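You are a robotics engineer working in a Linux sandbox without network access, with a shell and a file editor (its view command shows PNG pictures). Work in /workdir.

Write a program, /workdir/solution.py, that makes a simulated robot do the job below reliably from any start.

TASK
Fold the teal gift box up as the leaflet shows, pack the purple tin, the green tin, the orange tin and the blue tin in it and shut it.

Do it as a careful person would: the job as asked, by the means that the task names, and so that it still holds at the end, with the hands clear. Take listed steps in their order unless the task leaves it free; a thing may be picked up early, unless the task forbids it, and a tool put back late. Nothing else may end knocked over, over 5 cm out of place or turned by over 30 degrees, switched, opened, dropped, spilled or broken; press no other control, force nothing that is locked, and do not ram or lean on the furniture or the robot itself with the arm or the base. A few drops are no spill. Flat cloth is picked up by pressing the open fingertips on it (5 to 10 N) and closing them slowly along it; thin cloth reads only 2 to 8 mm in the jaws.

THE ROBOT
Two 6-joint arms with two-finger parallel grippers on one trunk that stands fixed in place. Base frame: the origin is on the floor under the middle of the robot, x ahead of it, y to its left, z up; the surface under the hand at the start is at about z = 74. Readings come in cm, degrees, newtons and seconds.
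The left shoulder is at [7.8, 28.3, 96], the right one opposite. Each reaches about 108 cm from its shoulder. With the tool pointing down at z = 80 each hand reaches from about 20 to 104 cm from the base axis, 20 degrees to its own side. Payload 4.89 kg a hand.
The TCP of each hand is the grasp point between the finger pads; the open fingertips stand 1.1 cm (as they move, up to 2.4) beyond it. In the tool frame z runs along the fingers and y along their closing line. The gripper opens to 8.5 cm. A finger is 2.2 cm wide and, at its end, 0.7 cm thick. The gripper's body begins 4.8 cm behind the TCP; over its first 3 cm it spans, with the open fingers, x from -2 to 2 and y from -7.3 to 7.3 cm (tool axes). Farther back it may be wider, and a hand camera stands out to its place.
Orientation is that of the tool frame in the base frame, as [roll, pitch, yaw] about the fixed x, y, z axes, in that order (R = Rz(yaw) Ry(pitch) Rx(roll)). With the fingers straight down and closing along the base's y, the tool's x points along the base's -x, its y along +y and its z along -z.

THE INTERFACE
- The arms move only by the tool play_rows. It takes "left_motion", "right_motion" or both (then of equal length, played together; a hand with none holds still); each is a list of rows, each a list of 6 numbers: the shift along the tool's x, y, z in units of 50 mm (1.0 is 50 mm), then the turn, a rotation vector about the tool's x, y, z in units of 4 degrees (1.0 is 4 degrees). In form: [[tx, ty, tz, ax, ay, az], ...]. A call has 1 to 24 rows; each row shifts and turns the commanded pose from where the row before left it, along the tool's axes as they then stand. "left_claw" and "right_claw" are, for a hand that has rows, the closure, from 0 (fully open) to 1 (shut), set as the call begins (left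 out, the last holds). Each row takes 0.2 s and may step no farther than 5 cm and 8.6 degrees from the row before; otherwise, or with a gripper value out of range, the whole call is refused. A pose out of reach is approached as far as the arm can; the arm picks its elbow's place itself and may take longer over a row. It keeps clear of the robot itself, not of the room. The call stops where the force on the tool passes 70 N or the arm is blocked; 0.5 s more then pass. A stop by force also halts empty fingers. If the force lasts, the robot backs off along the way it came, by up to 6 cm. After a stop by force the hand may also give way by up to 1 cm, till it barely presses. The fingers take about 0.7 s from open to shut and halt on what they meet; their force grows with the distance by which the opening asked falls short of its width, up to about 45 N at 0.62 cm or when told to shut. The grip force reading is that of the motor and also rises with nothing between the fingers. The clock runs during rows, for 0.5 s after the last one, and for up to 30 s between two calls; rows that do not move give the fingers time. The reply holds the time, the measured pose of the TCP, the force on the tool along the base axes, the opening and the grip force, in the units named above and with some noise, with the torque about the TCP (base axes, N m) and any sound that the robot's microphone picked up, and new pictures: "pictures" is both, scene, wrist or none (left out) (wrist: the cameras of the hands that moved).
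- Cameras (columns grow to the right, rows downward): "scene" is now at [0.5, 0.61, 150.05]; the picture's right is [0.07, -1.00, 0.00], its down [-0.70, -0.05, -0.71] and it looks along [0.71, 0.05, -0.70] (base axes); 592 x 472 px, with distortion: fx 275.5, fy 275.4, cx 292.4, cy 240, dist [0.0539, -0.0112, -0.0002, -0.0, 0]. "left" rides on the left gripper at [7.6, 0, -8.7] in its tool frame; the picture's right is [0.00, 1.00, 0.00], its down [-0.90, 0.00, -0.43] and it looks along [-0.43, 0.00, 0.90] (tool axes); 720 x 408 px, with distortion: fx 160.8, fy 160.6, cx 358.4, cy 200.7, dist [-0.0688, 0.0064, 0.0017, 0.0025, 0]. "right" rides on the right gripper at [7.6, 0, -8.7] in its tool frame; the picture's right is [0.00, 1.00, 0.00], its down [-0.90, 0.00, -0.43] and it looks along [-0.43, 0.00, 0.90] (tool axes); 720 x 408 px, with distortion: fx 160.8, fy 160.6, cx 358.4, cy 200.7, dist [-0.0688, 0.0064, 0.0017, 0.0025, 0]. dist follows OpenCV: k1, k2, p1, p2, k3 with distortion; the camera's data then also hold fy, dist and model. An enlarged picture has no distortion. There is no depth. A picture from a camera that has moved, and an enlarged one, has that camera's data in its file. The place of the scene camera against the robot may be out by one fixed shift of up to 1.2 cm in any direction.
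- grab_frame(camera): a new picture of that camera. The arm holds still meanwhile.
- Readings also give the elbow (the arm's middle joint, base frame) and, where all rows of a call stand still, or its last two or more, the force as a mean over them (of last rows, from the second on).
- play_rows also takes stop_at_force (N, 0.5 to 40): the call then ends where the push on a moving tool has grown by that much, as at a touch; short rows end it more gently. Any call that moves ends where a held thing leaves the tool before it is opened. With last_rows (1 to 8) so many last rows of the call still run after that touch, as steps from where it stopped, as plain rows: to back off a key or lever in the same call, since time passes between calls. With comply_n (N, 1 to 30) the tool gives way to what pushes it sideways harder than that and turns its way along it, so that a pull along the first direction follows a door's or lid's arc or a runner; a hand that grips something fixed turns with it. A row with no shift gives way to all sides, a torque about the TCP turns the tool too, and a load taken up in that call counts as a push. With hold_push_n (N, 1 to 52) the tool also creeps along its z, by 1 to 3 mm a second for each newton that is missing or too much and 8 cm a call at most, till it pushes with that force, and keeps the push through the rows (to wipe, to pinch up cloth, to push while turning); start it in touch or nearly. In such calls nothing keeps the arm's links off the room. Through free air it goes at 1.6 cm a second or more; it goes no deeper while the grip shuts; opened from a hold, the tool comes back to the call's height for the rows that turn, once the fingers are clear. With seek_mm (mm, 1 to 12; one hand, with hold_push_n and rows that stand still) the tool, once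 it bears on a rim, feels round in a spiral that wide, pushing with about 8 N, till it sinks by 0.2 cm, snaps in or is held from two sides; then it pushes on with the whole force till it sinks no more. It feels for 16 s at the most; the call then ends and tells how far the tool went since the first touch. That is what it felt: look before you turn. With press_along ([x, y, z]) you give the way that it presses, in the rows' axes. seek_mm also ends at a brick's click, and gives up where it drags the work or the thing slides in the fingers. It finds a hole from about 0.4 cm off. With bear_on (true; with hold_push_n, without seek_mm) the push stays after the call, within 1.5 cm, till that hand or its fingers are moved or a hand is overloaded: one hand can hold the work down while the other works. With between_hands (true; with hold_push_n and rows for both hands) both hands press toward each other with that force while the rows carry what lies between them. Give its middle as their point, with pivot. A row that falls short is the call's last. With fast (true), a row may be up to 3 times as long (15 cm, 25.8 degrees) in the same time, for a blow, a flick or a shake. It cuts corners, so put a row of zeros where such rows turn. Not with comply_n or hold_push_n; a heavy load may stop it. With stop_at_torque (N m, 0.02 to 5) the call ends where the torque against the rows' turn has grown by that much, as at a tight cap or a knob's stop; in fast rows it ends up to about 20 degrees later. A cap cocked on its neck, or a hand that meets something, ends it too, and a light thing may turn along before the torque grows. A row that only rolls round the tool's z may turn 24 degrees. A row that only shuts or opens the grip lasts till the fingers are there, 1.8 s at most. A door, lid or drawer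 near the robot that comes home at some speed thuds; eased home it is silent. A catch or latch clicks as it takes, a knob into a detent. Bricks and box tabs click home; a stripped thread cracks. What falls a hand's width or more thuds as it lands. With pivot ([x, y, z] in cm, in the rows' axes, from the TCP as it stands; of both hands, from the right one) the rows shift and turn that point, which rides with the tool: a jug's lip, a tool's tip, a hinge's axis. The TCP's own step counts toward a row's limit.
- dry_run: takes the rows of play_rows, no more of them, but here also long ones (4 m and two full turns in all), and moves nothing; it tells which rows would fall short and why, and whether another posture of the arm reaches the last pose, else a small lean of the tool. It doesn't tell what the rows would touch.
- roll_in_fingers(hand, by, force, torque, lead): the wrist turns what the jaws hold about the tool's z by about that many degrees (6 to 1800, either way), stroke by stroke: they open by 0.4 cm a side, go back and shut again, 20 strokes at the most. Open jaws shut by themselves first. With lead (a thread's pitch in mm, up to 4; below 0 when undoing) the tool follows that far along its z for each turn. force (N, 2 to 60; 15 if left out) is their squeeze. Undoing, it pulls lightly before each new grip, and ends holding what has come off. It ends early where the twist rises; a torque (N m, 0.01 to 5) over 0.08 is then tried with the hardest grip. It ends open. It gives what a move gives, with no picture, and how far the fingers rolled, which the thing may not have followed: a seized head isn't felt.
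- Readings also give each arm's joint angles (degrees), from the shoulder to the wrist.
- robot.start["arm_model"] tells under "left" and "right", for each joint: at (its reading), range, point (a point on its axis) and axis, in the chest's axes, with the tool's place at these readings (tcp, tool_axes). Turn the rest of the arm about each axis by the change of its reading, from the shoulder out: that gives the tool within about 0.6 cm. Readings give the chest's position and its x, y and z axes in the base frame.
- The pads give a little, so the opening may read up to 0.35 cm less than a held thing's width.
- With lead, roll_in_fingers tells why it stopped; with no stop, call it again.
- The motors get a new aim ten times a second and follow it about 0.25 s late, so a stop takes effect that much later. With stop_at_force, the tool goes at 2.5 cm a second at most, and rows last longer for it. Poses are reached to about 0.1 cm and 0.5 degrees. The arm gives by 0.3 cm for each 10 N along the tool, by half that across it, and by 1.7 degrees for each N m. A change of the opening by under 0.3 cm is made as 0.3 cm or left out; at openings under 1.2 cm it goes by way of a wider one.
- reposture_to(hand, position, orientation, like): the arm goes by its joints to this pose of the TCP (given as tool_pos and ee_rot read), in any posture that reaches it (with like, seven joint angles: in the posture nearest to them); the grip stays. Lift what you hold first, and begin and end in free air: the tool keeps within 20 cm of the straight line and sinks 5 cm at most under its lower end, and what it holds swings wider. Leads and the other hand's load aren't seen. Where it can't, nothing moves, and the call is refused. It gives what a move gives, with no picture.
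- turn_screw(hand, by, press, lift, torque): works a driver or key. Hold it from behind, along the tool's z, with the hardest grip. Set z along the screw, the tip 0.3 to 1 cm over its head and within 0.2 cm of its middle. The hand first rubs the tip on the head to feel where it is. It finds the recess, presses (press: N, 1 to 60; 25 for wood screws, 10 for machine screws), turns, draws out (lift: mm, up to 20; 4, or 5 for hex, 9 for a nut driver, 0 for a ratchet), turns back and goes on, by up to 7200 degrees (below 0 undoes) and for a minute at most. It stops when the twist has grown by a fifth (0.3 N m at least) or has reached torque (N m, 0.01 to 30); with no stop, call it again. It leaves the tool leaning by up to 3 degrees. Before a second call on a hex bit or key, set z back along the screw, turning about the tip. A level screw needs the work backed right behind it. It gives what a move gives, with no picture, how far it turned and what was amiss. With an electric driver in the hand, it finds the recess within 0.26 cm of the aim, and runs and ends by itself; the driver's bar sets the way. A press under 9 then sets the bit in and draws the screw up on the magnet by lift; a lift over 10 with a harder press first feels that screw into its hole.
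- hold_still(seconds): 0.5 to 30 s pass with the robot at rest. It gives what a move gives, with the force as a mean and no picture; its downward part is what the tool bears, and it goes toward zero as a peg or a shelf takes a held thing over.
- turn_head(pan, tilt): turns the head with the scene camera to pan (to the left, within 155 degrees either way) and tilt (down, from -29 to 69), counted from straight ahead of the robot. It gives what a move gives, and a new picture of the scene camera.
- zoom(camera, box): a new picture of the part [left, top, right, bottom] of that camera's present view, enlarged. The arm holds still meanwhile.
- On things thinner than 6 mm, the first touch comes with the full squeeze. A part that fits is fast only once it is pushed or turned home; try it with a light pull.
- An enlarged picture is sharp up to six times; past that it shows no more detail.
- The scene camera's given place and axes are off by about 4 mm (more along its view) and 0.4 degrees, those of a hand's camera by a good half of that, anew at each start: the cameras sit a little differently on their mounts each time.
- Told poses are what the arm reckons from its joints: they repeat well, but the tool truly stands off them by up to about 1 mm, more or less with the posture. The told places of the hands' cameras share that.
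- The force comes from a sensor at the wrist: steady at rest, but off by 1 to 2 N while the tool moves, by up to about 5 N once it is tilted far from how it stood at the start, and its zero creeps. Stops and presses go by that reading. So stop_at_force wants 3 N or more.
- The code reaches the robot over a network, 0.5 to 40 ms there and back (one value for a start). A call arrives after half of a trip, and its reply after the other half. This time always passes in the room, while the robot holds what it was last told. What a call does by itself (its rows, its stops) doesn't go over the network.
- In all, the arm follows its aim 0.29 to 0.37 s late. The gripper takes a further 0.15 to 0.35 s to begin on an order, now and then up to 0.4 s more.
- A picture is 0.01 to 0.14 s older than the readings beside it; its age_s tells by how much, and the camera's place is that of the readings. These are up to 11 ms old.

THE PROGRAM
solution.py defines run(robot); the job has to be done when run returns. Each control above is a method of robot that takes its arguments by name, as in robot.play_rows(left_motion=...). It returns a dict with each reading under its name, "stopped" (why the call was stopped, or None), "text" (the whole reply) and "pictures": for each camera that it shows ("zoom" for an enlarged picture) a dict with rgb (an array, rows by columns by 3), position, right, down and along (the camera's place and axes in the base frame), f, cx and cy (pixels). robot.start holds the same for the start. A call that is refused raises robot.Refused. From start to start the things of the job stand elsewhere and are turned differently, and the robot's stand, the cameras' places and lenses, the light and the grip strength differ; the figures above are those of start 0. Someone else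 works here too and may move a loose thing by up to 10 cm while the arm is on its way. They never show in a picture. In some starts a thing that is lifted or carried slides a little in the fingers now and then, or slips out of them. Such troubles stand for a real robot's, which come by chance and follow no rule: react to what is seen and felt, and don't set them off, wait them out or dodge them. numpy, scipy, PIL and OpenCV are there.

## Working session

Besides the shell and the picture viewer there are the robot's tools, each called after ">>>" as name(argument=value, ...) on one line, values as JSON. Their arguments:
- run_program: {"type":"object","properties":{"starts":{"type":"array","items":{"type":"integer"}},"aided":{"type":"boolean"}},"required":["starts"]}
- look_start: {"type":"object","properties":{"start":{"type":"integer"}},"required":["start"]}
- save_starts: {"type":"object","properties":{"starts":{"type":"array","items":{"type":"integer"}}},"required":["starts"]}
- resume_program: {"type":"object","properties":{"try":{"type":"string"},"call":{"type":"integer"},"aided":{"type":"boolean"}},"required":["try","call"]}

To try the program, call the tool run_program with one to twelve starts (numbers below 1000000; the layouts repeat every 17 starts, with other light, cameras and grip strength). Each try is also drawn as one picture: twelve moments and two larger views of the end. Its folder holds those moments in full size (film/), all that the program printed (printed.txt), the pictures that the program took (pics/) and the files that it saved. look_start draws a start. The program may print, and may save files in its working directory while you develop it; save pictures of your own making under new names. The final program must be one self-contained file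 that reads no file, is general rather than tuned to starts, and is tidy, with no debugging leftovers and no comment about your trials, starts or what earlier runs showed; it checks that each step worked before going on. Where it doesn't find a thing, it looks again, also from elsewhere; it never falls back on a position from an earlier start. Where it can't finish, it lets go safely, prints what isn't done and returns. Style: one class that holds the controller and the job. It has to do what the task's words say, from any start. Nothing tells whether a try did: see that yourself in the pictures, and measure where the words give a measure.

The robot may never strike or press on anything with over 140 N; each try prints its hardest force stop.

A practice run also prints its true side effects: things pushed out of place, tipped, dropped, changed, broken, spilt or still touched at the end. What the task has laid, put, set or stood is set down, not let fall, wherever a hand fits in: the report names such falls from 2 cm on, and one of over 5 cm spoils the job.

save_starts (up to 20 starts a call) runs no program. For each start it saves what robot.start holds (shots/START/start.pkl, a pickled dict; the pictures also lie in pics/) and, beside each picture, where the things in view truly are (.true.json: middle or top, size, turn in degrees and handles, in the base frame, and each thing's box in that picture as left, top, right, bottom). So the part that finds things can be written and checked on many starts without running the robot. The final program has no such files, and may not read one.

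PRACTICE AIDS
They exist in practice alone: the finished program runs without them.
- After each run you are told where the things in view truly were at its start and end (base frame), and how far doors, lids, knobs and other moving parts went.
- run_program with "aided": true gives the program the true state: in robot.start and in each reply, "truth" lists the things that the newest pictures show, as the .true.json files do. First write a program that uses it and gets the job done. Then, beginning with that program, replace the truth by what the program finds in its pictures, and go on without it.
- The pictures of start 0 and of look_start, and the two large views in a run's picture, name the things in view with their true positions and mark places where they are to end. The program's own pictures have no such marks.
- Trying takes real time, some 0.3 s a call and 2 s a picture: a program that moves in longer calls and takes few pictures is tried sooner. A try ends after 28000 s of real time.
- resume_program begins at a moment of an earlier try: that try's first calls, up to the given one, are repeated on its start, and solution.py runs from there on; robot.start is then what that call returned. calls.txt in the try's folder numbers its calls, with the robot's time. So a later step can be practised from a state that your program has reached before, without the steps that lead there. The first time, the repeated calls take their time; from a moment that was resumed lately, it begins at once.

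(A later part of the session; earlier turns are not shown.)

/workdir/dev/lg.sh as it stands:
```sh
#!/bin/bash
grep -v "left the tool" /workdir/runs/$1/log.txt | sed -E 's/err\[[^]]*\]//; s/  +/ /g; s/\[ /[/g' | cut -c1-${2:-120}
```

>>> run_program(starts=[19,20,22,25,27,29,30,24], aided=true)

```text
start 19: the program ran to its end; ended at 713 s after 358 calls; force stops 0; side effects: none; picture: runs/070_start19/film.png
truly, at the start (base frame, cm): teal gift box middle [74.0, -7.3, 74.1], turned -22.0 degrees; purple tin middle [88.2, -24.9, 75.1], turned -138.0 degrees; teal gift box inside top [74.0, -7.1, 74.3], turned -22.0 degrees; green tin middle [65.0, 29.0, 75.1], turned 8.0 degrees; orange tin middle [77.4, -37.9, 75.1], turned -88.0 degrees; blue tin middle [74.0, 30.8, 75.1], turned 146.0 degrees; teal gift box inner wall middle [68.0, -21.9, 74.1], turned to 0.0 degrees (shut 90.0, open 0.0); teal gift box wall top middle [68.9, -19.6, 74.1], turned to 0.0 degrees (shut 90.0, open 0.0); teal gift box left front ear middle [60.3, -13.6, 74.1], turned to -0.0 degrees (shut 90.0, open 0.0); teal gift box front wall middle [69.9, -17.3, 74.1], turned to -0.0 degrees (shut 90.0, open 0.0); teal gift box left lid wing middle [73.4, 16.1, 74.1], turned to 0.0 degrees (shut 90.0, open 0.0); teal gift box left back ear middle [68.5, 6.6, 74.1], turned to 0.0 degrees (shut 90.0, open 0.0); teal gift box right front ear middle [79.3, -21.4, 74.1], turned to -0.0 degrees (shut 90.0, open 0.0); teal gift box lid middle [81.9, 12.3, 74.1], turned to 0.0 degrees (shut 90.0, open 0.0); teal gift box lid flap middle [85.6, 21.4, 74.1], turned to 0.0 degrees (shut 90.0, open 0.0); teal gift box left side middle [64.4, -3.4, 74.1], turned to 0.0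 degrees (shut 90.0, open 0.0)
truly, at the end (base frame, cm): teal gift box middle [70.7, -7.1, 74.1], turned -1.0 degrees; purple tin middle [88.2, -24.9, 75.1], turned -138.0 degrees; teal gift box inside top [70.7, -6.9, 74.3], turned -1.0 degrees; green tin middle [65.8, 35.1, 75.1], turned 14.0 degrees; orange tin middle [77.4, -37.9, 75.1], turned -88.0 degrees; blue tin middle [83.8, 31.1, 75.1], turned 163.0 degrees
truly, parts that move: teal gift box inner wall turns from 90 (shut) to 0 (open) degrees: 0 at the start, 0 to 0 on the way, -0 at the end; teal gift box wall top turns from 90 (shut) to 0 (open) degrees: 0 at the start, 0 to 0.3 on the way, 0.1 at the end; teal gift box left front ear turns from 90 (shut) to 0 (open) degrees: -0 at the start, -0 to -0 on the way, -0 at the end; teal gift box front wall turns from 90 (shut) to 0 (open) degrees: -0 at the start, -0 to -0 on the way, -0 at the end; teal gift box left lid wing turns from 90 (shut) to 0 (open) degrees: 0 at the start, 0 to 0.1 on the way, 0.1 at the end; teal gift box left back ear turns from 90 (shut) to 0 (open) degrees: 0 at the start, 0 to 0.8 on the way, 0.8 at the end; teal gift box right front ear turns from 90 (shut) to 0 (open) degrees: -0 at the start, -25.8 to -0 on the way, -10.8 at the end; teal gift box lid turns from 90 (shut) to 0 (open) degrees: 0 at the start, -0.5 to 0.1 on the way, -0.4 at the end
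fold_tray: the far side doesn't stay folded
fold_tray: the far side doesn't stay folded
fold_tray: the far side doesn't stay folded
fold_tray: the far side doesn't stay folded
Not done: folding the sides and the front, folding the back ears, creasing the lid's wings and flap, raising the back wall, packing the tins, shutting the lid.
fS86 fFe-11 fBe-11

start 20: the program ran to its end; ended at 1063 s after 560 calls; force stops 0; side effects: none; picture: runs/070_start20/film.png
truly, at the start (base frame, cm): teal gift box middle [71.8, -8.5, 74.1], turned -13.0 degrees; purple tin middle [61.8, -35.0, 75.1], turned 94.0 degrees; teal gift box inside top [71.8, -8.3, 74.3], turned -13.0 degrees; green tin middle [78.5, 32.1, 75.1], turned -63.0 degrees; orange tin middle [86.6, -34.6, 75.1], turned -85.0 degrees; blue tin middle [89.0, 24.0, 75.1], turned -32.0 degrees; teal gift box left front ear middle [59.2, -16.8, 74.1], turned to -0.0 degrees (shut 90.0, open 0.0); teal gift box left lid wing middle [67.7, 14.5, 74.1], turned to 0.0 degrees (shut 90.0, open 0.0); teal gift box inner wall middle [68.1, -23.8, 74.1], turned to 0.0 degrees (shut 90.0, open 0.0); teal gift box wall top middle [68.7, -21.4, 74.1], turned to -0.0 degrees (shut 90.0, open 0.0); teal gift box front wall middle [69.3, -19.0, 74.1], turned to -0.0 degrees (shut 90.0, open 0.0); teal gift box left back ear middle [64.3, 4.4, 74.1], turned to 0.0 degrees (shut 90.0, open 0.0); teal gift box left side middle [61.8, -6.1, 74.1], turned to 0.0 degrees (shut 90.0, open 0.0); teal gift box lid middle [76.7, 12.1, 74.1], turned to 0.0 degrees (shut 90.0, open 0.0); teal gift box right front ear middle [79.2, -21.6, 74.1], turned to -0.0 degrees (shut 90.0, open 0.0); teal gift box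 lid flap middle [79.0, 21.6, 74.1], turned to 0.0 degrees (shut 90.0, open 0.0)
truly, at the end (base frame, cm): teal gift box middle [71.3, -7.0, 74.1], turned 0.0 degrees; purple tin middle [74.6, -9.7, 75.4], turned -82.0 degrees; teal gift box inside top [71.3, -6.8, 74.3], turned 0.0 degrees; green tin middle [74.6, -3.4, 75.4], turned -169.0 degrees; orange tin middle [68.3, -9.8, 75.4], turned -124.0 degrees; blue tin middle [68.1, -3.6, 75.4], turned -62.0 degrees
truly, parts that move: teal gift box left front ear turns from 90 (shut) to 0 (open) degrees: -0 at the start, -23.6 to 162.1 on the way, 89.5 at the end; teal gift box left lid wing turns from 90 (shut) to 0 (open) degrees: 0 at the start, 0 to 158.2 on the way, 92 at the end; teal gift box inner wall turns from 90 (shut) to 0 (open) degrees: 0 at the start, 0 to 108.3 on the way, 88.8 at the end; teal gift box wall top turns from 90 (shut) to 0 (open) degrees: -0 at the start, -0 to 95.2 on the way, 90.3 at the end; teal gift box front wall turns from 90 (shut) to 0 (open) degrees: -0 at the start, -0.2 to 92.6 on the way, 89.3 at the end; teal gift box left back ear turns from 90 (shut) to 0 (open) degrees: 0 at the start, -23.5 to 148.5 on the way, 89.4 at the end; teal gift box left side turns from 90 (shut) to 0 (open) degrees: 0 at the start, 0 to 144.4 on the way, 89.6 at the end; teal gift box lid turns from 90 (shut) to 0 (open) degrees: 0 at the start, -2.8 to 95.1 on the way, 95.1 at the end
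pack_tins: the tins can't all be packed
The box is folded, packed and shut.
nS90 fS90 nFe90 fFe90 FW89 WT90 IW89 nBe89 fBe89 nW92 fW94 fl84 BW87 lid95

start 22: the program ran to its end; ended at 900 s after 457 calls; force stops 0; side effects: wj tin orange was dropped, not set down; orange tin was let fall 6 cm into its place; picture: runs/070_start22/film.png
truly, at the start (base frame, cm): teal gift box middle [70.0, -7.3, 74.1], turned 25.0 degrees; purple tin middle [94.1, -33.0, 75.1], turned -11.0 degrees; teal gift box inside top [69.9, -7.1, 74.3], turned 25.0 degrees; green tin middle [82.4, 14.8, 75.1], turned 61.0 degrees; orange tin middle [77.0, -38.0, 75.1], turned -150.0 degrees; blue tin middle [74.2, 25.6, 75.1], turned -112.0 degrees; teal gift box lid middle [61.1, 11.9, 74.1], turned to -0.0 degrees (shut 90.0, open 0.0); teal gift box lid flap middle [57.0, 20.8, 74.1], turned to 0.0 degrees (shut 90.0, open 0.0); teal gift box right lid wing middle [69.5, 16.1, 74.1], turned to 0.0 degrees (shut 90.0, open 0.0); teal gift box left front ear middle [65.3, -21.6, 74.1], turned to -0.0 degrees (shut 90.0, open 0.0); teal gift box left lid wing middle [52.5, 8.2, 74.1], turned to 0.0 degrees (shut 90.0, open 0.0); teal gift box back wall middle [65.4, 2.5, 74.1], turned to -0.0 degrees (shut 90.0, open 0.0); teal gift box inner wall middle [76.6, -21.6, 74.1], turned to 0.0 degrees (shut 90.0, open 0.0); teal gift box right back ear middle [74.8, 6.8, 74.1], turned to 0.0 degrees (shut 90.0, open 0.0); teal gift box wall top middle [75.6, -19.4, 74.1], turned to -0.0 degrees (shut 90.0, open 0.0); teal gift box front wall middle [74.6, -17.1, 74.1], turned to -0.0 degrees (shut 90.0, open 0.0)
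truly, at the end (base frame, cm): teal gift box middle [71.1, -6.6, 74.1], turned 4.0 degrees; purple tin middle [74.4, -9.5, 75.4], turned -42.0 degrees; teal gift box inside top [71.1, -6.5, 74.3], turned 4.0 degrees; green tin middle [73.9, -3.1, 75.4], turned -158.0 degrees; orange tin middle [68.0, -9.8, 75.4], turned -124.0 degrees; blue tin middle [67.5, -3.6, 75.4], turned -179.0 degrees
truly, parts that move: teal gift box lid turns from 90 (shut) to 0 (open) degrees: -0 at the start, -2.6 to 94.9 on the way, 94.9 at the end; teal gift box lid flap turns from 90 (shut) to 0 (open) degrees: 0 at the start, 0 to 95.3 on the way, 84 at the end; teal gift box right lid wing turns from 90 (shut) to 0 (open) degrees: 0 at the start, 0 to 161.8 on the way, 95.5 at the end; teal gift box left front ear turns from 90 (shut) to 0 (open) degrees: -0 at the start, -12.7 to 163.3 on the way, 89.5 at the end; teal gift box left lid wing turns from 90 (shut) to 0 (open) degrees: 0 at the start, 0 to 160.4 on the way, 92.5 at the end; teal gift box back wall turns from 90 (shut) to 0 (open) degrees: -0 at the start, -0.3 to 87.2 on the way, 87.2 at the end; teal gift box inner wall turns from 90 (shut) to 0 (open) degrees: 0 at the start, 0 to 108.7 on the way, 89.3 at the end; teal gift box right back ear turns from 90 (shut) to 0 (open) degrees: 0 at the start, -23.2 to 148.1 on the way, 84.9 at the end
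The box is folded, packed and shut.
nS90 fS90 nFe90 fFe90 FW89 WT90 IW89 nBe89 fBe85 nW92 fW96 fl84 BW87 lid95

start 25: the program ran to its end; ended at 908 s after 466 calls; force stops 0; side effects: wj tin orange was dropped, not set down; orange tin was let fall 6 cm into its place; picture: runs/070_start25/film.png
truly, at the start (base frame, cm): teal gift box middle [79.2, -15.4, 74.1], turned 22.0 degrees; purple tin middle [68.2, -38.1, 75.1], turned -109.0 degrees; teal gift box inside top [79.1, -15.3, 74.3], turned 22.0 degrees; green tin middle [70.5, 23.7, 75.1], turned 29.0 degrees; orange tin middle [93.5, -38.6, 75.1], turned -25.0 degrees; blue tin middle [81.1, 29.7, 75.1], turned 25.0 degrees; teal gift box left front ear middle [73.7, -29.5, 74.1], turned to -0.0 degrees (shut 90.0, open 0.0); teal gift box left side middle [69.6, -19.2, 74.1], turned to 0.0 degrees (shut 90.0, open 0.0); teal gift box lid flap middle [67.8, 13.4, 74.1], turned to 0.0 degrees (shut 90.0, open 0.0); teal gift box wall top middle [84.1, -27.8, 74.1], turned to 0.0 degrees (shut 90.0, open 0.0); teal gift box front wall middle [83.2, -25.5, 74.1], turned to -0.0 degrees (shut 90.0, open 0.0); teal gift box inner wall middle [85.0, -30.1, 74.1], turned to 0.0 degrees (shut 90.0, open 0.0); teal gift box left lid wing middle [62.6, 1.0, 74.1], turned to 0.0 degrees (shut 90.0, open 0.0); teal gift box lid middle [71.4, 4.2, 74.1], turned to 0.0 degrees (shut 90.0, open 0.0); teal gift box left back ear middle [65.7, -9.2, 74.1], turned to 0.0 degrees (shut 90.0, open 0.0); teal gift box right lid wing middle [80.0, 7.9, 74.1], turned to 0.0 degrees (shut 90.0, open 0.0)
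truly, at the end (base frame, cm): teal gift box middle [71.6, -7.3, 74.1], turned 1.0 degrees; purple tin middle [75.1, -10.5, 75.4], turned 65.0 degrees; teal gift box inside top [71.6, -7.1, 74.3], turned 1.0 degrees; green tin middle [74.2, -4.2, 75.4], turned 173.0 degrees; orange tin middle [68.5, -10.4, 75.4], turned 61.0 degrees; blue tin middle [68.2, -4.1, 75.4], turned 40.0 degrees
truly, parts that move: teal gift box left front ear turns from 90 (shut) to 0 (open) degrees: -0 at the start, -13.3 to 161.8 on the way, 89.5 at the end; teal gift box left side turns from 90 (shut) to 0 (open) degrees: 0 at the start, 0 to 140.7 on the way, 89.6 at the end; teal gift box lid flap turns from 90 (shut) to 0 (open) degrees: 0 at the start, 0 to 97.3 on the way, 82.6 at the end; teal gift box wall top turns from 90 (shut) to 0 (open) degrees: 0 at the start, 0 to 94.1 on the way, 91.9 at the end; teal gift box front wall turns from 90 (shut) to 0 (open) degrees: -0 at the start, -0.2 to 92.8 on the way, 89.4 at the end; teal gift box inner wall turns from 90 (shut) to 0 (open) degrees: 0 at the start, 0 to 108.5 on the way, 88.7 at the end; teal gift box left lid wing turns from 90 (shut) to 0 (open) degrees: 0 at the start, 0 to 158 on the way, 91.6 at the end; teal gift box lid turns from 90 (shut) to 0 (open) degrees: 0 at the start, -3.6 to 95.1 on the way, 95.1 at the end
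The box is folded, packed and shut.
nS90 fS90 nFe90 fFe90 FW89 WT92 IW89 nBe89 fBe84 nW92 fW94 fl83 BW87 lid95

start 27: the program ran to its end; ended at 565 s after 276 calls; force stops 0; side effects: none; picture: runs/070_start27/film.png
truly, at the start (base frame, cm): teal gift box middle [74.5, -9.8, 74.1], turned 9.0 degrees; purple tin middle [76.1, -33.7, 75.1], turned -42.0 degrees; teal gift box inside top [74.5, -9.6, 74.3], turned 9.0 degrees; green tin middle [87.7, 28.7, 75.1], turned 72.0 degrees; orange tin middle [87.8, -34.6, 75.1], turned 175.0 degrees; blue tin middle [90.6, 18.8, 75.1], turned -74.0 degrees; teal gift box left front ear middle [66.0, -22.2, 74.1], turned to -0.0 degrees (shut 90.0, open 0.0); teal gift box inner wall middle [76.8, -25.4, 74.1], turned to 0.0 degrees (shut 90.0, open 0.0); teal gift box wall top middle [76.5, -22.9, 74.1], turned to 0.0 degrees (shut 90.0, open 0.0); teal gift box front wall middle [76.1, -20.5, 74.1], turned to -0.0 degrees (shut 90.0, open 0.0); teal gift box left side middle [64.3, -11.3, 74.1], turned to 0.0 degrees (shut 90.0, open 0.0); teal gift box right front ear middle [86.3, -19.2, 74.1], turned to -0.0 degrees (shut 90.0, open 0.0); teal gift box right side middle [84.7, -8.2, 74.1], turned to 0.0 degrees (shut 90.0, open 0.0); teal gift box left back ear middle [62.7, -0.7, 74.1], turned to 0.0 degrees (shut 90.0, open 0.0)
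truly, at the end (base frame, cm): teal gift box middle [84.2, -29.6, 74.2], turned -112.0 degrees; purple tin middle [76.6, -32.8, 76.8], turned -97.0 degrees; teal gift box inside top [84.3, -29.7, 74.3], turned -112.0 degrees; green tin middle [87.7, 28.7, 75.1], turned 72.0 degrees; orange tin middle [86.1, -41.9, 75.1], turned -178.0 degrees; blue tin middle [90.6, 18.8, 75.1], turned -74.0 degrees
truly, parts that move: teal gift box left front ear turns from 90 (shut) to 0 (open) degrees: -0 at the start, -12.9 to 160.9 on the way, 89.5 at the end; teal gift box inner wall turns from 90 (shut) to 0 (open) degrees: 0 at the start, 0 to 109.5 on the way, 90.7 at the end; teal gift box wall top turns from 90 (shut) to 0 (open) degrees: 0 at the start, 0 to 96.8 on the way, 88.4 at the end; teal gift box front wall turns from 90 (shut) to 0 (open) degrees: -0 at the start, -0.2 to 93.1 on the way, 89.3 at the end; teal gift box left side turns from 90 (shut) to 0 (open) degrees: 0 at the start, 0 to 140.5 on the way, 89.1 at the end; teal gift box right front ear turns from 90 (shut) to 0 (open) degrees: -0 at the start, -13.6 to 159.2 on the way, 89.5 at the end; teal gift box right side turns from 90 (shut) to 0 (open) degrees: 0 at the start, 0 to 140.9 on the way, 89.9 at the end; teal gift box left back ear turns from 90 (shut) to 0 (open) degrees: 0 at the start, -12.8 to 151.7 on the way, 87.1 at the end
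pack_tins: the box isn't seen
pack_tins: the box isn't seen
pack_tins: the box isn't seen
pack_tins: the box isn't seen
Not done: packing the tins, shutting the lid.
nS89 fS90 nFe90 fFe90 FW89 WT88 IW91 nBe87 fBe87 nW93 fW96 fl49 BW58

start 29: the program ran to its end; ended at 404 s after 203 calls; force stops 0; side effects: none; picture: runs/070_start29/film.png
truly, at the start (base frame, cm): teal gift box middle [76.9, -22.6, 74.1], turned -2.0 degrees; purple tin middle [64.5, -40.5, 75.1], turned 178.0 degrees; teal gift box inside top [76.9, -22.4, 74.3], turned -2.0 degrees; green tin middle [85.1, 28.3, 75.1], turned -171.0 degrees; orange tin middle [88.0, -47.3, 75.1], turned 124.0 degrees; blue tin middle [68.3, 15.5, 75.1], turned -41.0 degrees; teal gift box lid flap middle [77.9, 8.4, 74.1], turned to 0.0 degrees (shut 90.0, open 0.0); teal gift box left lid wing middle [68.2, -0.9, 74.1], turned to 0.0 degrees (shut 90.0, open 0.0); teal gift box lid middle [77.6, -1.5, 74.1], turned to 0.0 degrees (shut 90.0, open 0.0); teal gift box left front ear middle [66.3, -33.3, 74.1], turned to -0.0 degrees (shut 90.0, open 0.0); teal gift box inner wall middle [76.5, -38.4, 74.1], turned to 0.0 degrees (shut 90.0, open 0.0); teal gift box right lid wing middle [86.9, -1.5, 74.1], turned to 0.0 degrees (shut 90.0, open 0.0); teal gift box wall top middle [76.5, -35.9, 74.1], turned to -0.0 degrees (shut 90.0, open 0.0); teal gift box left back ear middle [67.0, -11.5, 74.1], turned to 0.0 degrees (shut 90.0, open 0.0); teal gift box front wall middle [76.6, -33.4, 74.1], turned to -0.0 degrees (shut 90.0, open 0.0); teal gift box left side middle [66.6, -22.3, 74.1], turned to 0.0 degrees (shut 90.0, open 0.0)
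truly, at the end (base frame, cm): teal gift box middle [76.3, -7.3, 74.1], turned -3.0 degrees; purple tin middle [64.5, -40.5, 75.1], turned 178.0 degrees; teal gift box inside top [76.3, -7.1, 74.3], turned -3.0 degrees; green tin middle [89.3, 31.0, 75.1], turned -169.0 degrees; orange tin middle [88.0, -47.3, 75.1], turned 124.0 degrees; blue tin middle [69.2, 34.9, 75.1], turned -24.0 degrees
truly, parts that move: teal gift box lid flap turns from 90 (shut) to 0 (open) degrees: 0 at the start, 0 to 0.2 on the way, 0.1 at the end; teal gift box left lid wing turns from 90 (shut) to 0 (open) degrees: 0 at the start, 0 to 0.1 on the way, 0.1 at the end; teal gift box lid turns from 90 (shut) to 0 (open) degrees: 0 at the start, -0.5 to 0.2 on the way, -0.4 at the end; teal gift box left front ear turns from 90 (shut) to 0 (open) degrees: -0 at the start, -22.4 to 160.3 on the way, 89.5 at the end; teal gift box inner wall turns from 90 (shut) to 0 (open) degrees: 0 at the start, 0 to 109.1 on the way, 89.8 at the end; teal gift box right lid wing turns from 90 (shut) to 0 (open) degrees: 0 at the start, 0 to 0.2 on the way, 0.1 at the end; teal gift box wall top turns from 90 (shut) to 0 (open) degrees: -0 at the start, -0 to 97.5 on the way, 89.3 at the end; teal gift box left back ear turns from 90 (shut) to 0 (open) degrees: 0 at the start, -22.4 to 150.2 on the way, 86.2 at the end
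fold_back_ears: a pose is out of reach
fold_back_ears: a pose is out of reach
fold_back_ears: a pose is out of reach
fold_back_ears: a pose is out of reach
Not done: folding the back ears, creasing the lid's wings and flap, raising the back wall, packing the tins, shutting the lid.
nS89 fS89 nFe90 fFe90 FW89 WT89 IW90 nBe86 fBe-8

start 30: the program ran to its end; ended at 926 s after 468 calls; force stops 0; side effects: wj tin purple was dropped, not set down; purple tin was let fall 6 cm into its place; picture: runs/070_start30/film.png
truly, at the start (base frame, cm): teal gift box middle [75.9, 4.3, 74.1], turned -13.0 degrees; purple tin middle [68.2, -19.3, 75.1], turned 40.0 degrees; teal gift box inside top [76.0, 4.4, 74.3], turned -13.0 degrees; green tin middle [84.0, 48.3, 75.1], turned 36.0 degrees; orange tin middle [76.5, -24.8, 75.1], turned 121.0 degrees; blue tin middle [71.9, 40.9, 75.1], turned -109.0 degrees; teal gift box left front ear middle [63.4, -4.2, 74.1], turned to -0.0 degrees (shut 90.0, open 0.0); teal gift box inner wall middle [72.4, -11.1, 74.1], turned to 0.0 degrees (shut 90.0, open 0.0); teal gift box wall top middle [72.9, -8.7, 74.1], turned to 0.0 degrees (shut 90.0, open 0.0); teal gift box front wall middle [73.5, -6.3, 74.1], turned to -0.0 degrees (shut 90.0, open 0.0); teal gift box left lid wing middle [71.6, 27.2, 74.1], turned to 0.0 degrees (shut 90.0, open 0.0); teal gift box left side middle [65.9, 6.6, 74.1], turned to 0.0 degrees (shut 90.0, open 0.0); teal gift box right front ear middle [83.5, -8.8, 74.1], turned to -0.0 degrees (shut 90.0, open 0.0); teal gift box left back ear middle [68.3, 17.0, 74.1], turned to 0.0 degrees (shut 90.0, open 0.0); teal gift box lid middle [80.6, 24.8, 74.1], turned to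 0.0 degrees (shut 90.0, open 0.0); teal gift box lid flap middle [82.8, 34.4, 74.1], turned to 0.0 degrees (shut 90.0, open 0.0)
truly, at the end (base frame, cm): teal gift box middle [71.6, -7.5, 74.1], turned 2.0 degrees; purple tin middle [74.9, -10.7, 75.4], turned -34.0 degrees; teal gift box inside top [71.6, -7.3, 74.3], turned 2.0 degrees; green tin middle [74.8, -4.2, 75.4], turned -167.0 degrees; orange tin middle [68.7, -10.5, 75.4], turned -173.0 degrees; blue tin middle [68.3, -4.5, 75.4], turned -149.0 degrees
truly, parts that move: teal gift box left front ear turns from 90 (shut) to 0 (open) degrees: -0 at the start, -14.8 to 161.8 on the way, 89.5 at the end; teal gift box inner wall turns from 90 (shut) to 0 (open) degrees: 0 at the start, 0 to 101 on the way, 88.5 at the end; teal gift box wall top turns from 90 (shut) to 0 (open) degrees: 0 at the start, 0 to 97.9 on the way, 90.6 at the end; teal gift box front wall turns from 90 (shut) to 0 (open) degrees: -0 at the start, -0.2 to 92.7 on the way, 89.3 at the end; teal gift box left lid wing turns from 90 (shut) to 0 (open) degrees: 0 at the start, 0 to 160 on the way, 93.5 at the end; teal gift box left side turns from 90 (shut) to 0 (open) degrees: 0 at the start, 0 to 141.4 on the way, 89.5 at the end; teal gift box right front ear turns from 90 (shut) to 0 (open) degrees: -0 at the start, -22.9 to 158.4 on the way, 89.5 at the end; teal gift box left back ear turns from 90 (shut) to 0 (open) degrees: 0 at the start, -14.7 to 149.9 on the way, 89.4 at the end
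The box is folded, packed and shut.
nS90 fS90 nFe90 fFe90 FW89 WT91 IW88 nBe89 fBe85 nW94 fW95 fl84 BW87 lid95

start 24: the program ran to its end; ended at 1138 s after 583 calls; force stops 0; side effects: none; picture: runs/070_start24/film.png
truly, at the start (base frame, cm): teal gift box middle [73.6, 7.1, 74.1], turned -48.0 degrees; purple tin middle [68.8, -32.4, 75.1], turned -25.0 degrees; teal gift box inside top [73.7, 7.2, 74.3], turned -48.0 degrees; green tin middle [74.9, 33.3, 75.1], turned -111.0 degrees; orange tin middle [73.7, -17.5, 75.1], turned 115.0 degrees; blue tin middle [87.8, 41.2, 75.1], turned -176.0 degrees; teal gift box right front ear middle [72.2, -7.9, 74.1], turned to -0.0 degrees (shut 90.0, open 0.0); teal gift box left side middle [66.8, 14.8, 74.1], turned to 0.0 degrees (shut 90.0, open 0.0); teal gift box left back ear middle [74.8, 22.0, 74.1], turned to 0.0 degrees (shut 90.0, open 0.0); teal gift box inner wall middle [61.9, -3.4, 74.1], turned to 0.0 degrees (shut 90.0, open 0.0); teal gift box wall top middle [63.7, -1.7, 74.1], turned to -0.0 degrees (shut 90.0, open 0.0); teal gift box left front ear middle [58.5, 7.5, 74.1], turned to -0.0 degrees (shut 90.0, open 0.0); teal gift box front wall middle [65.5, -0.1, 74.1], turned to -0.0 degrees (shut 90.0, open 0.0); teal gift box right side middle [80.5, -0.6, 74.1], turned to 0.0 degrees (shut 90.0, open 0.0); teal gift box left lid wing middle [83.4, 28.4, 74.1], turned to 0.0 degrees (shut 90.0, open 0.0); teal gift box back wall middle [81.7, 14.3, 74.1], turned to -0.0 degrees (shut 90.0, open 0.0)
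truly, at the end (base frame, cm): teal gift box middle [71.4, -7.1, 74.1], turned 1.0 degrees; purple tin middle [74.8, -10.3, 75.4], turned -5.0 degrees; teal gift box inside top [71.4, -6.9, 74.3], turned 1.0 degrees; green tin middle [74.3, -3.7, 75.4], turned 123.0 degrees; orange tin middle [68.4, -9.9, 75.4], turned -33.0 degrees; blue tin middle [67.9, -3.6, 75.4], turned -127.0 degrees
truly, parts that move: teal gift box right front ear turns from 90 (shut) to 0 (open) degrees: -0 at the start, -20.5 to 159.8 on the way, 89.5 at the end; teal gift box left side turns from 90 (shut) to 0 (open) degrees: 0 at the start, 0 to 141.1 on the way, 89.6 at the end; teal gift box left back ear turns from 90 (shut) to 0 (open) degrees: 0 at the start, -14 to 150.1 on the way, 89.4 at the end; teal gift box inner wall turns from 90 (shut) to 0 (open) degrees: 0 at the start, 0 to 108.4 on the way, 89.2 at the end; teal gift box wall top turns from 90 (shut) to 0 (open) degrees: -0 at the start, -0 to 94 on the way, 89.9 at the end; teal gift box left front ear turns from 90 (shut) to 0 (open) degrees: -0 at the start, -14.1 to 162 on the way, 89.5 at the end; teal gift box front wall turns from 90 (shut) to 0 (open) degrees: -0 at the start, -0.2 to 94.3 on the way, 89.3 at the end; teal gift box right side turns from 90 (shut) to 0 (open) degrees: 0 at the start, 0 to 143.3 on the way, 89.6 at the end
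The box is folded, packed and shut.
nS90 fS90 nFe90 fFe90 FW89 WT90 IW89 nBe89 fBe89 nW92 fW95 fl84 BW87 lid95
```

```bash
cd /workdir/dev; ./lg.sh 070_start19 150 | head -24; echo; ./lg.sh 070_start27 150 | sed -n '/<< crease_lid/,$p' | head -20; echo;  ./lg.sh 070_start29 190 | sed -n '/slide/,$p' | grep -v crack | head -26
```

```text
[17 36s] << survey True
[19 36s] tin purple [88.15 -24.89] true [88.2, -24.9, 75.1]
[20 36s] tin green [65.05 28.88] true [65.0, 29.0, 75.1]
[22 36s] tin orange [77.25 -37.79] true [77.4, -37.9, 75.1]
[23 36s] tin blue [74.08 30.76] true [74.0, 30.8, 75.1]
[29 43s] examine green (array([-21.62, 30.09, 0.00]), array([0.00, 0.00, 1.00])) err [0.26 -0.15 0.06]
[33 52s] pick green [65.26 28.85] ('left', np.float64(15.0)) 4.59
[45 73s] examine blue (array([-14.01, 35.20, 0.00]), array([0.00, 0.00, 1.00])) err [0.24 -0.10 0.06]
[49 82s] pick blue [74.24 30.70] ('left', np.float64(15.0)) 4.59
[56 98s] look [73.89 -7.19 67.76] s0.88 
[60 98s] slide [-3.52 0.19 22.74]
[67 115s] look [72.67 -6.99 79.11] s0.88 
[71 115s] slide [-2.29 -0.01 11.39]
[78 132s] look [71.24 -6.95 87.49] s0.89 
[82 132s] slide [-0.86 -0.05 0.00]
[89 146s] look [70.50 -7.00 87.48] s0.90 
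[98 161s] look [70.51 -7.02 87.49] s0.78 
[105 178s] crack felt -0.11 F [11.45 -0.32 5.31]
[117 205s] look [70.45 -7.02 87.06] s0.78 fS4/86 fFe0/-11 fBe0/-11
[127 228s] crack FAIL F [-0.18 -0.31 0.40]
[129 232s] look [70.51 -7.04 87.02] s0.77 fS4/86 fFe0/-11 fBe0/-11
[139 255s] crack FAIL F [-0.16 -0.71 0.80]
[141 259s] look [70.55 -7.04 86.95] s0.77 fS4/86 fFe0/-11 fBe0/-11
[151 282s] crack FAIL F [0.03 -0.60 0.30]

[189 436s] << crease_lid True
[196 447s] look [71.85 -7.02 90.33] s0.91 
[206 473s] look [71.86 -7.17 90.77] s0.90 BW36/-0
[206 473s] << fold_back_wall True
[209 479s] look [71.85 -7.20 90.70] s0.91 BW36/-0
[216 486s] examine purple (array([3.96, -26.61, 0.00]), array([0.00, 0.00, 1.00])) err [0.04 -0.05 0.02]
[220 495s] pick purple [76.14 -33.75] ('right', np.float64(15.0)) 4.6
[226 506s] DROP purple from [3.50 -7.96 6.40] to [5.17 -6.37 2.58] True
[228 506s] look [71.85 -7.19 90.68] s0.90 
[234 513s] examine purple (array([5.19, -6.54, 1.49]), array([0.05, -1.00, -0.06])) err [0.01 -0.17 0.01]
[238 528s] pick purple [77.11 -13.67] ('right', np.float64(-40.0)) 4.84
[238 528s] grip [76.62 -32.95 74.02] 157 -40.0
[249 546s] TROUBLE ['pack_tins:1347', 'look_in_tray:844', 'look:1507', 'look:775'] RuntimeError("the box isn't seen")
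[257 551s] TROUBLE ['look:1507', 'look:775'] RuntimeError("the box isn't seen")
[265 555s] TROUBLE ['look:1507', 'look:775'] RuntimeError("the box isn't seen")
[273 560s] TROUBLE ['look:1507', 'look:775'] RuntimeError("the box isn't seen")
[276 565s] << pack_tins False
[276 565s] scores ps0.66 gs0.69 os0.73 bs0.64 ps0.7 gs0.72 os0.76 bs0.7 ps0.7
[276 565s] end nS89 fS90 nFe90 fFe90 FW89 WT88 IW91 nBe87 fBe87 nW93 fW96 fl49 BW58

[60 100s] slide [-1.73 15.53 0.00]
[67 118s] look [76.61 -13.51 87.18] s0.90 
[71 118s] slide [-1.37 6.51 0.00]
[78 135s] look [75.72 -7.27 86.53] s0.89 
[87 150s] look [75.73 -7.28 86.53] s0.79 
[103 190s] look [75.72 -7.30 86.19] s0.77 fS87/85
[120 231s] look [76.20 -7.29 86.79] s0.75 nS83/86
[126 248s] look [76.19 -7.28 86.67] s0.75 fFe96/92
[132 264s] look [76.20 -7.28 86.63] s0.77 nFe99/92
 ['heard: click, click']
[165 339s] look [76.20 -7.30 86.47] s0.77 
[165 339s] << fold_tray True
[172 356s] look [76.19 -7.27 86.45] s0.84 
[178 373s] look [76.25 -7.26 86.49] s0.89 nBe84/86
 ['left hand out of reach, approached as far as the arm can: row 10 (row 10: joint 3 at its end (1 is at the shoulder); short by 2.1 cm and 1.0 degrees)']
 ['left hand out of reach, approached as far as the arm can: row 1 (row 1: joint 3 at its end (1 is at the shoulder); short by 0.9 cm and 0.0 degrees)']
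[182 382s] TROUBLE ['fold_back_ears:1278', 'fold_until:1188', 'stand_by:674', 'travel:632', '_dropgo:1586', 'go:610', 'move:1513', 'move:599'] RuntimeError('a pose is out of reach')
 ['left hand out of reach, approached as far as the arm can: row 1 (row 1: joint 3 at its end (1 is at the shoulder); short by 2.1 cm and 0.0 degrees)']
 ['left hand out of reach, approached as far as the arm can: row 1 (row 1: joint 3 at its end (1 is at the shoulder); short by 2.1 cm and 0.0 degrees)']
[189 389s] look [76.26 -7.35 86.43] s0.76 
 ['left hand out of reach, approached as far as the arm can: row 1 (row 1: joint 3 at its end (1 is at the shoulder); short by 2.2 cm and 0.0 degrees)']
[190 390s] TROUBLE ['fold_back_ears:1274', 'bring_to_work:1081', 'park:682', 'move:1513', 'move:599'] RuntimeError('a pose is out of reach')
 ['left hand out of reach, approached as far as the arm can: row 1 (row 1: joint 3 at its end (1 is at the shoulder); short by 2.1 cm and 0.0 degrees)']
 ['left hand out of reach, approached as far as the arm can: row 1 (row 1: joint 3 at its end (1 is at the shoulder); short by 1.8 cm and 0.0 degrees)']
[194 392s] look [76.27 -7.36 86.47] s0.74 
 ['left hand out of reach, approached as far as the arm can: row 1 (row 1: joint 3 at its end (1 is at the shoulder); short by 1.2 cm and 0.0 degrees)']
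```

```bash
cd /workdir; ls dev; wc -l dev/p*.py
```

```text
base.py
dbg.py
e1.py
e2.py
e3.py
e4.py
ed.py
f1.py
f2.py
g1.py
kin.py
lg.sh
lib.py
lk.py
m.py
mk.sh
old
p1.py
p2.py
p3.py
p4.py
p5.py
r.py
rdrop.py
rfull.py
seed.py
st.py
st2.py
state.py
t1.py
t10.py
t11.py
t2.py
t3.py
t4.py
t5.py
t6.py
t7.py
t8.py
t9.py
  509 dev/p1.py
  318 dev/p2.py
  261 dev/p3.py
  374 dev/p4.py
    4 dev/p5.py
 1466 total
```

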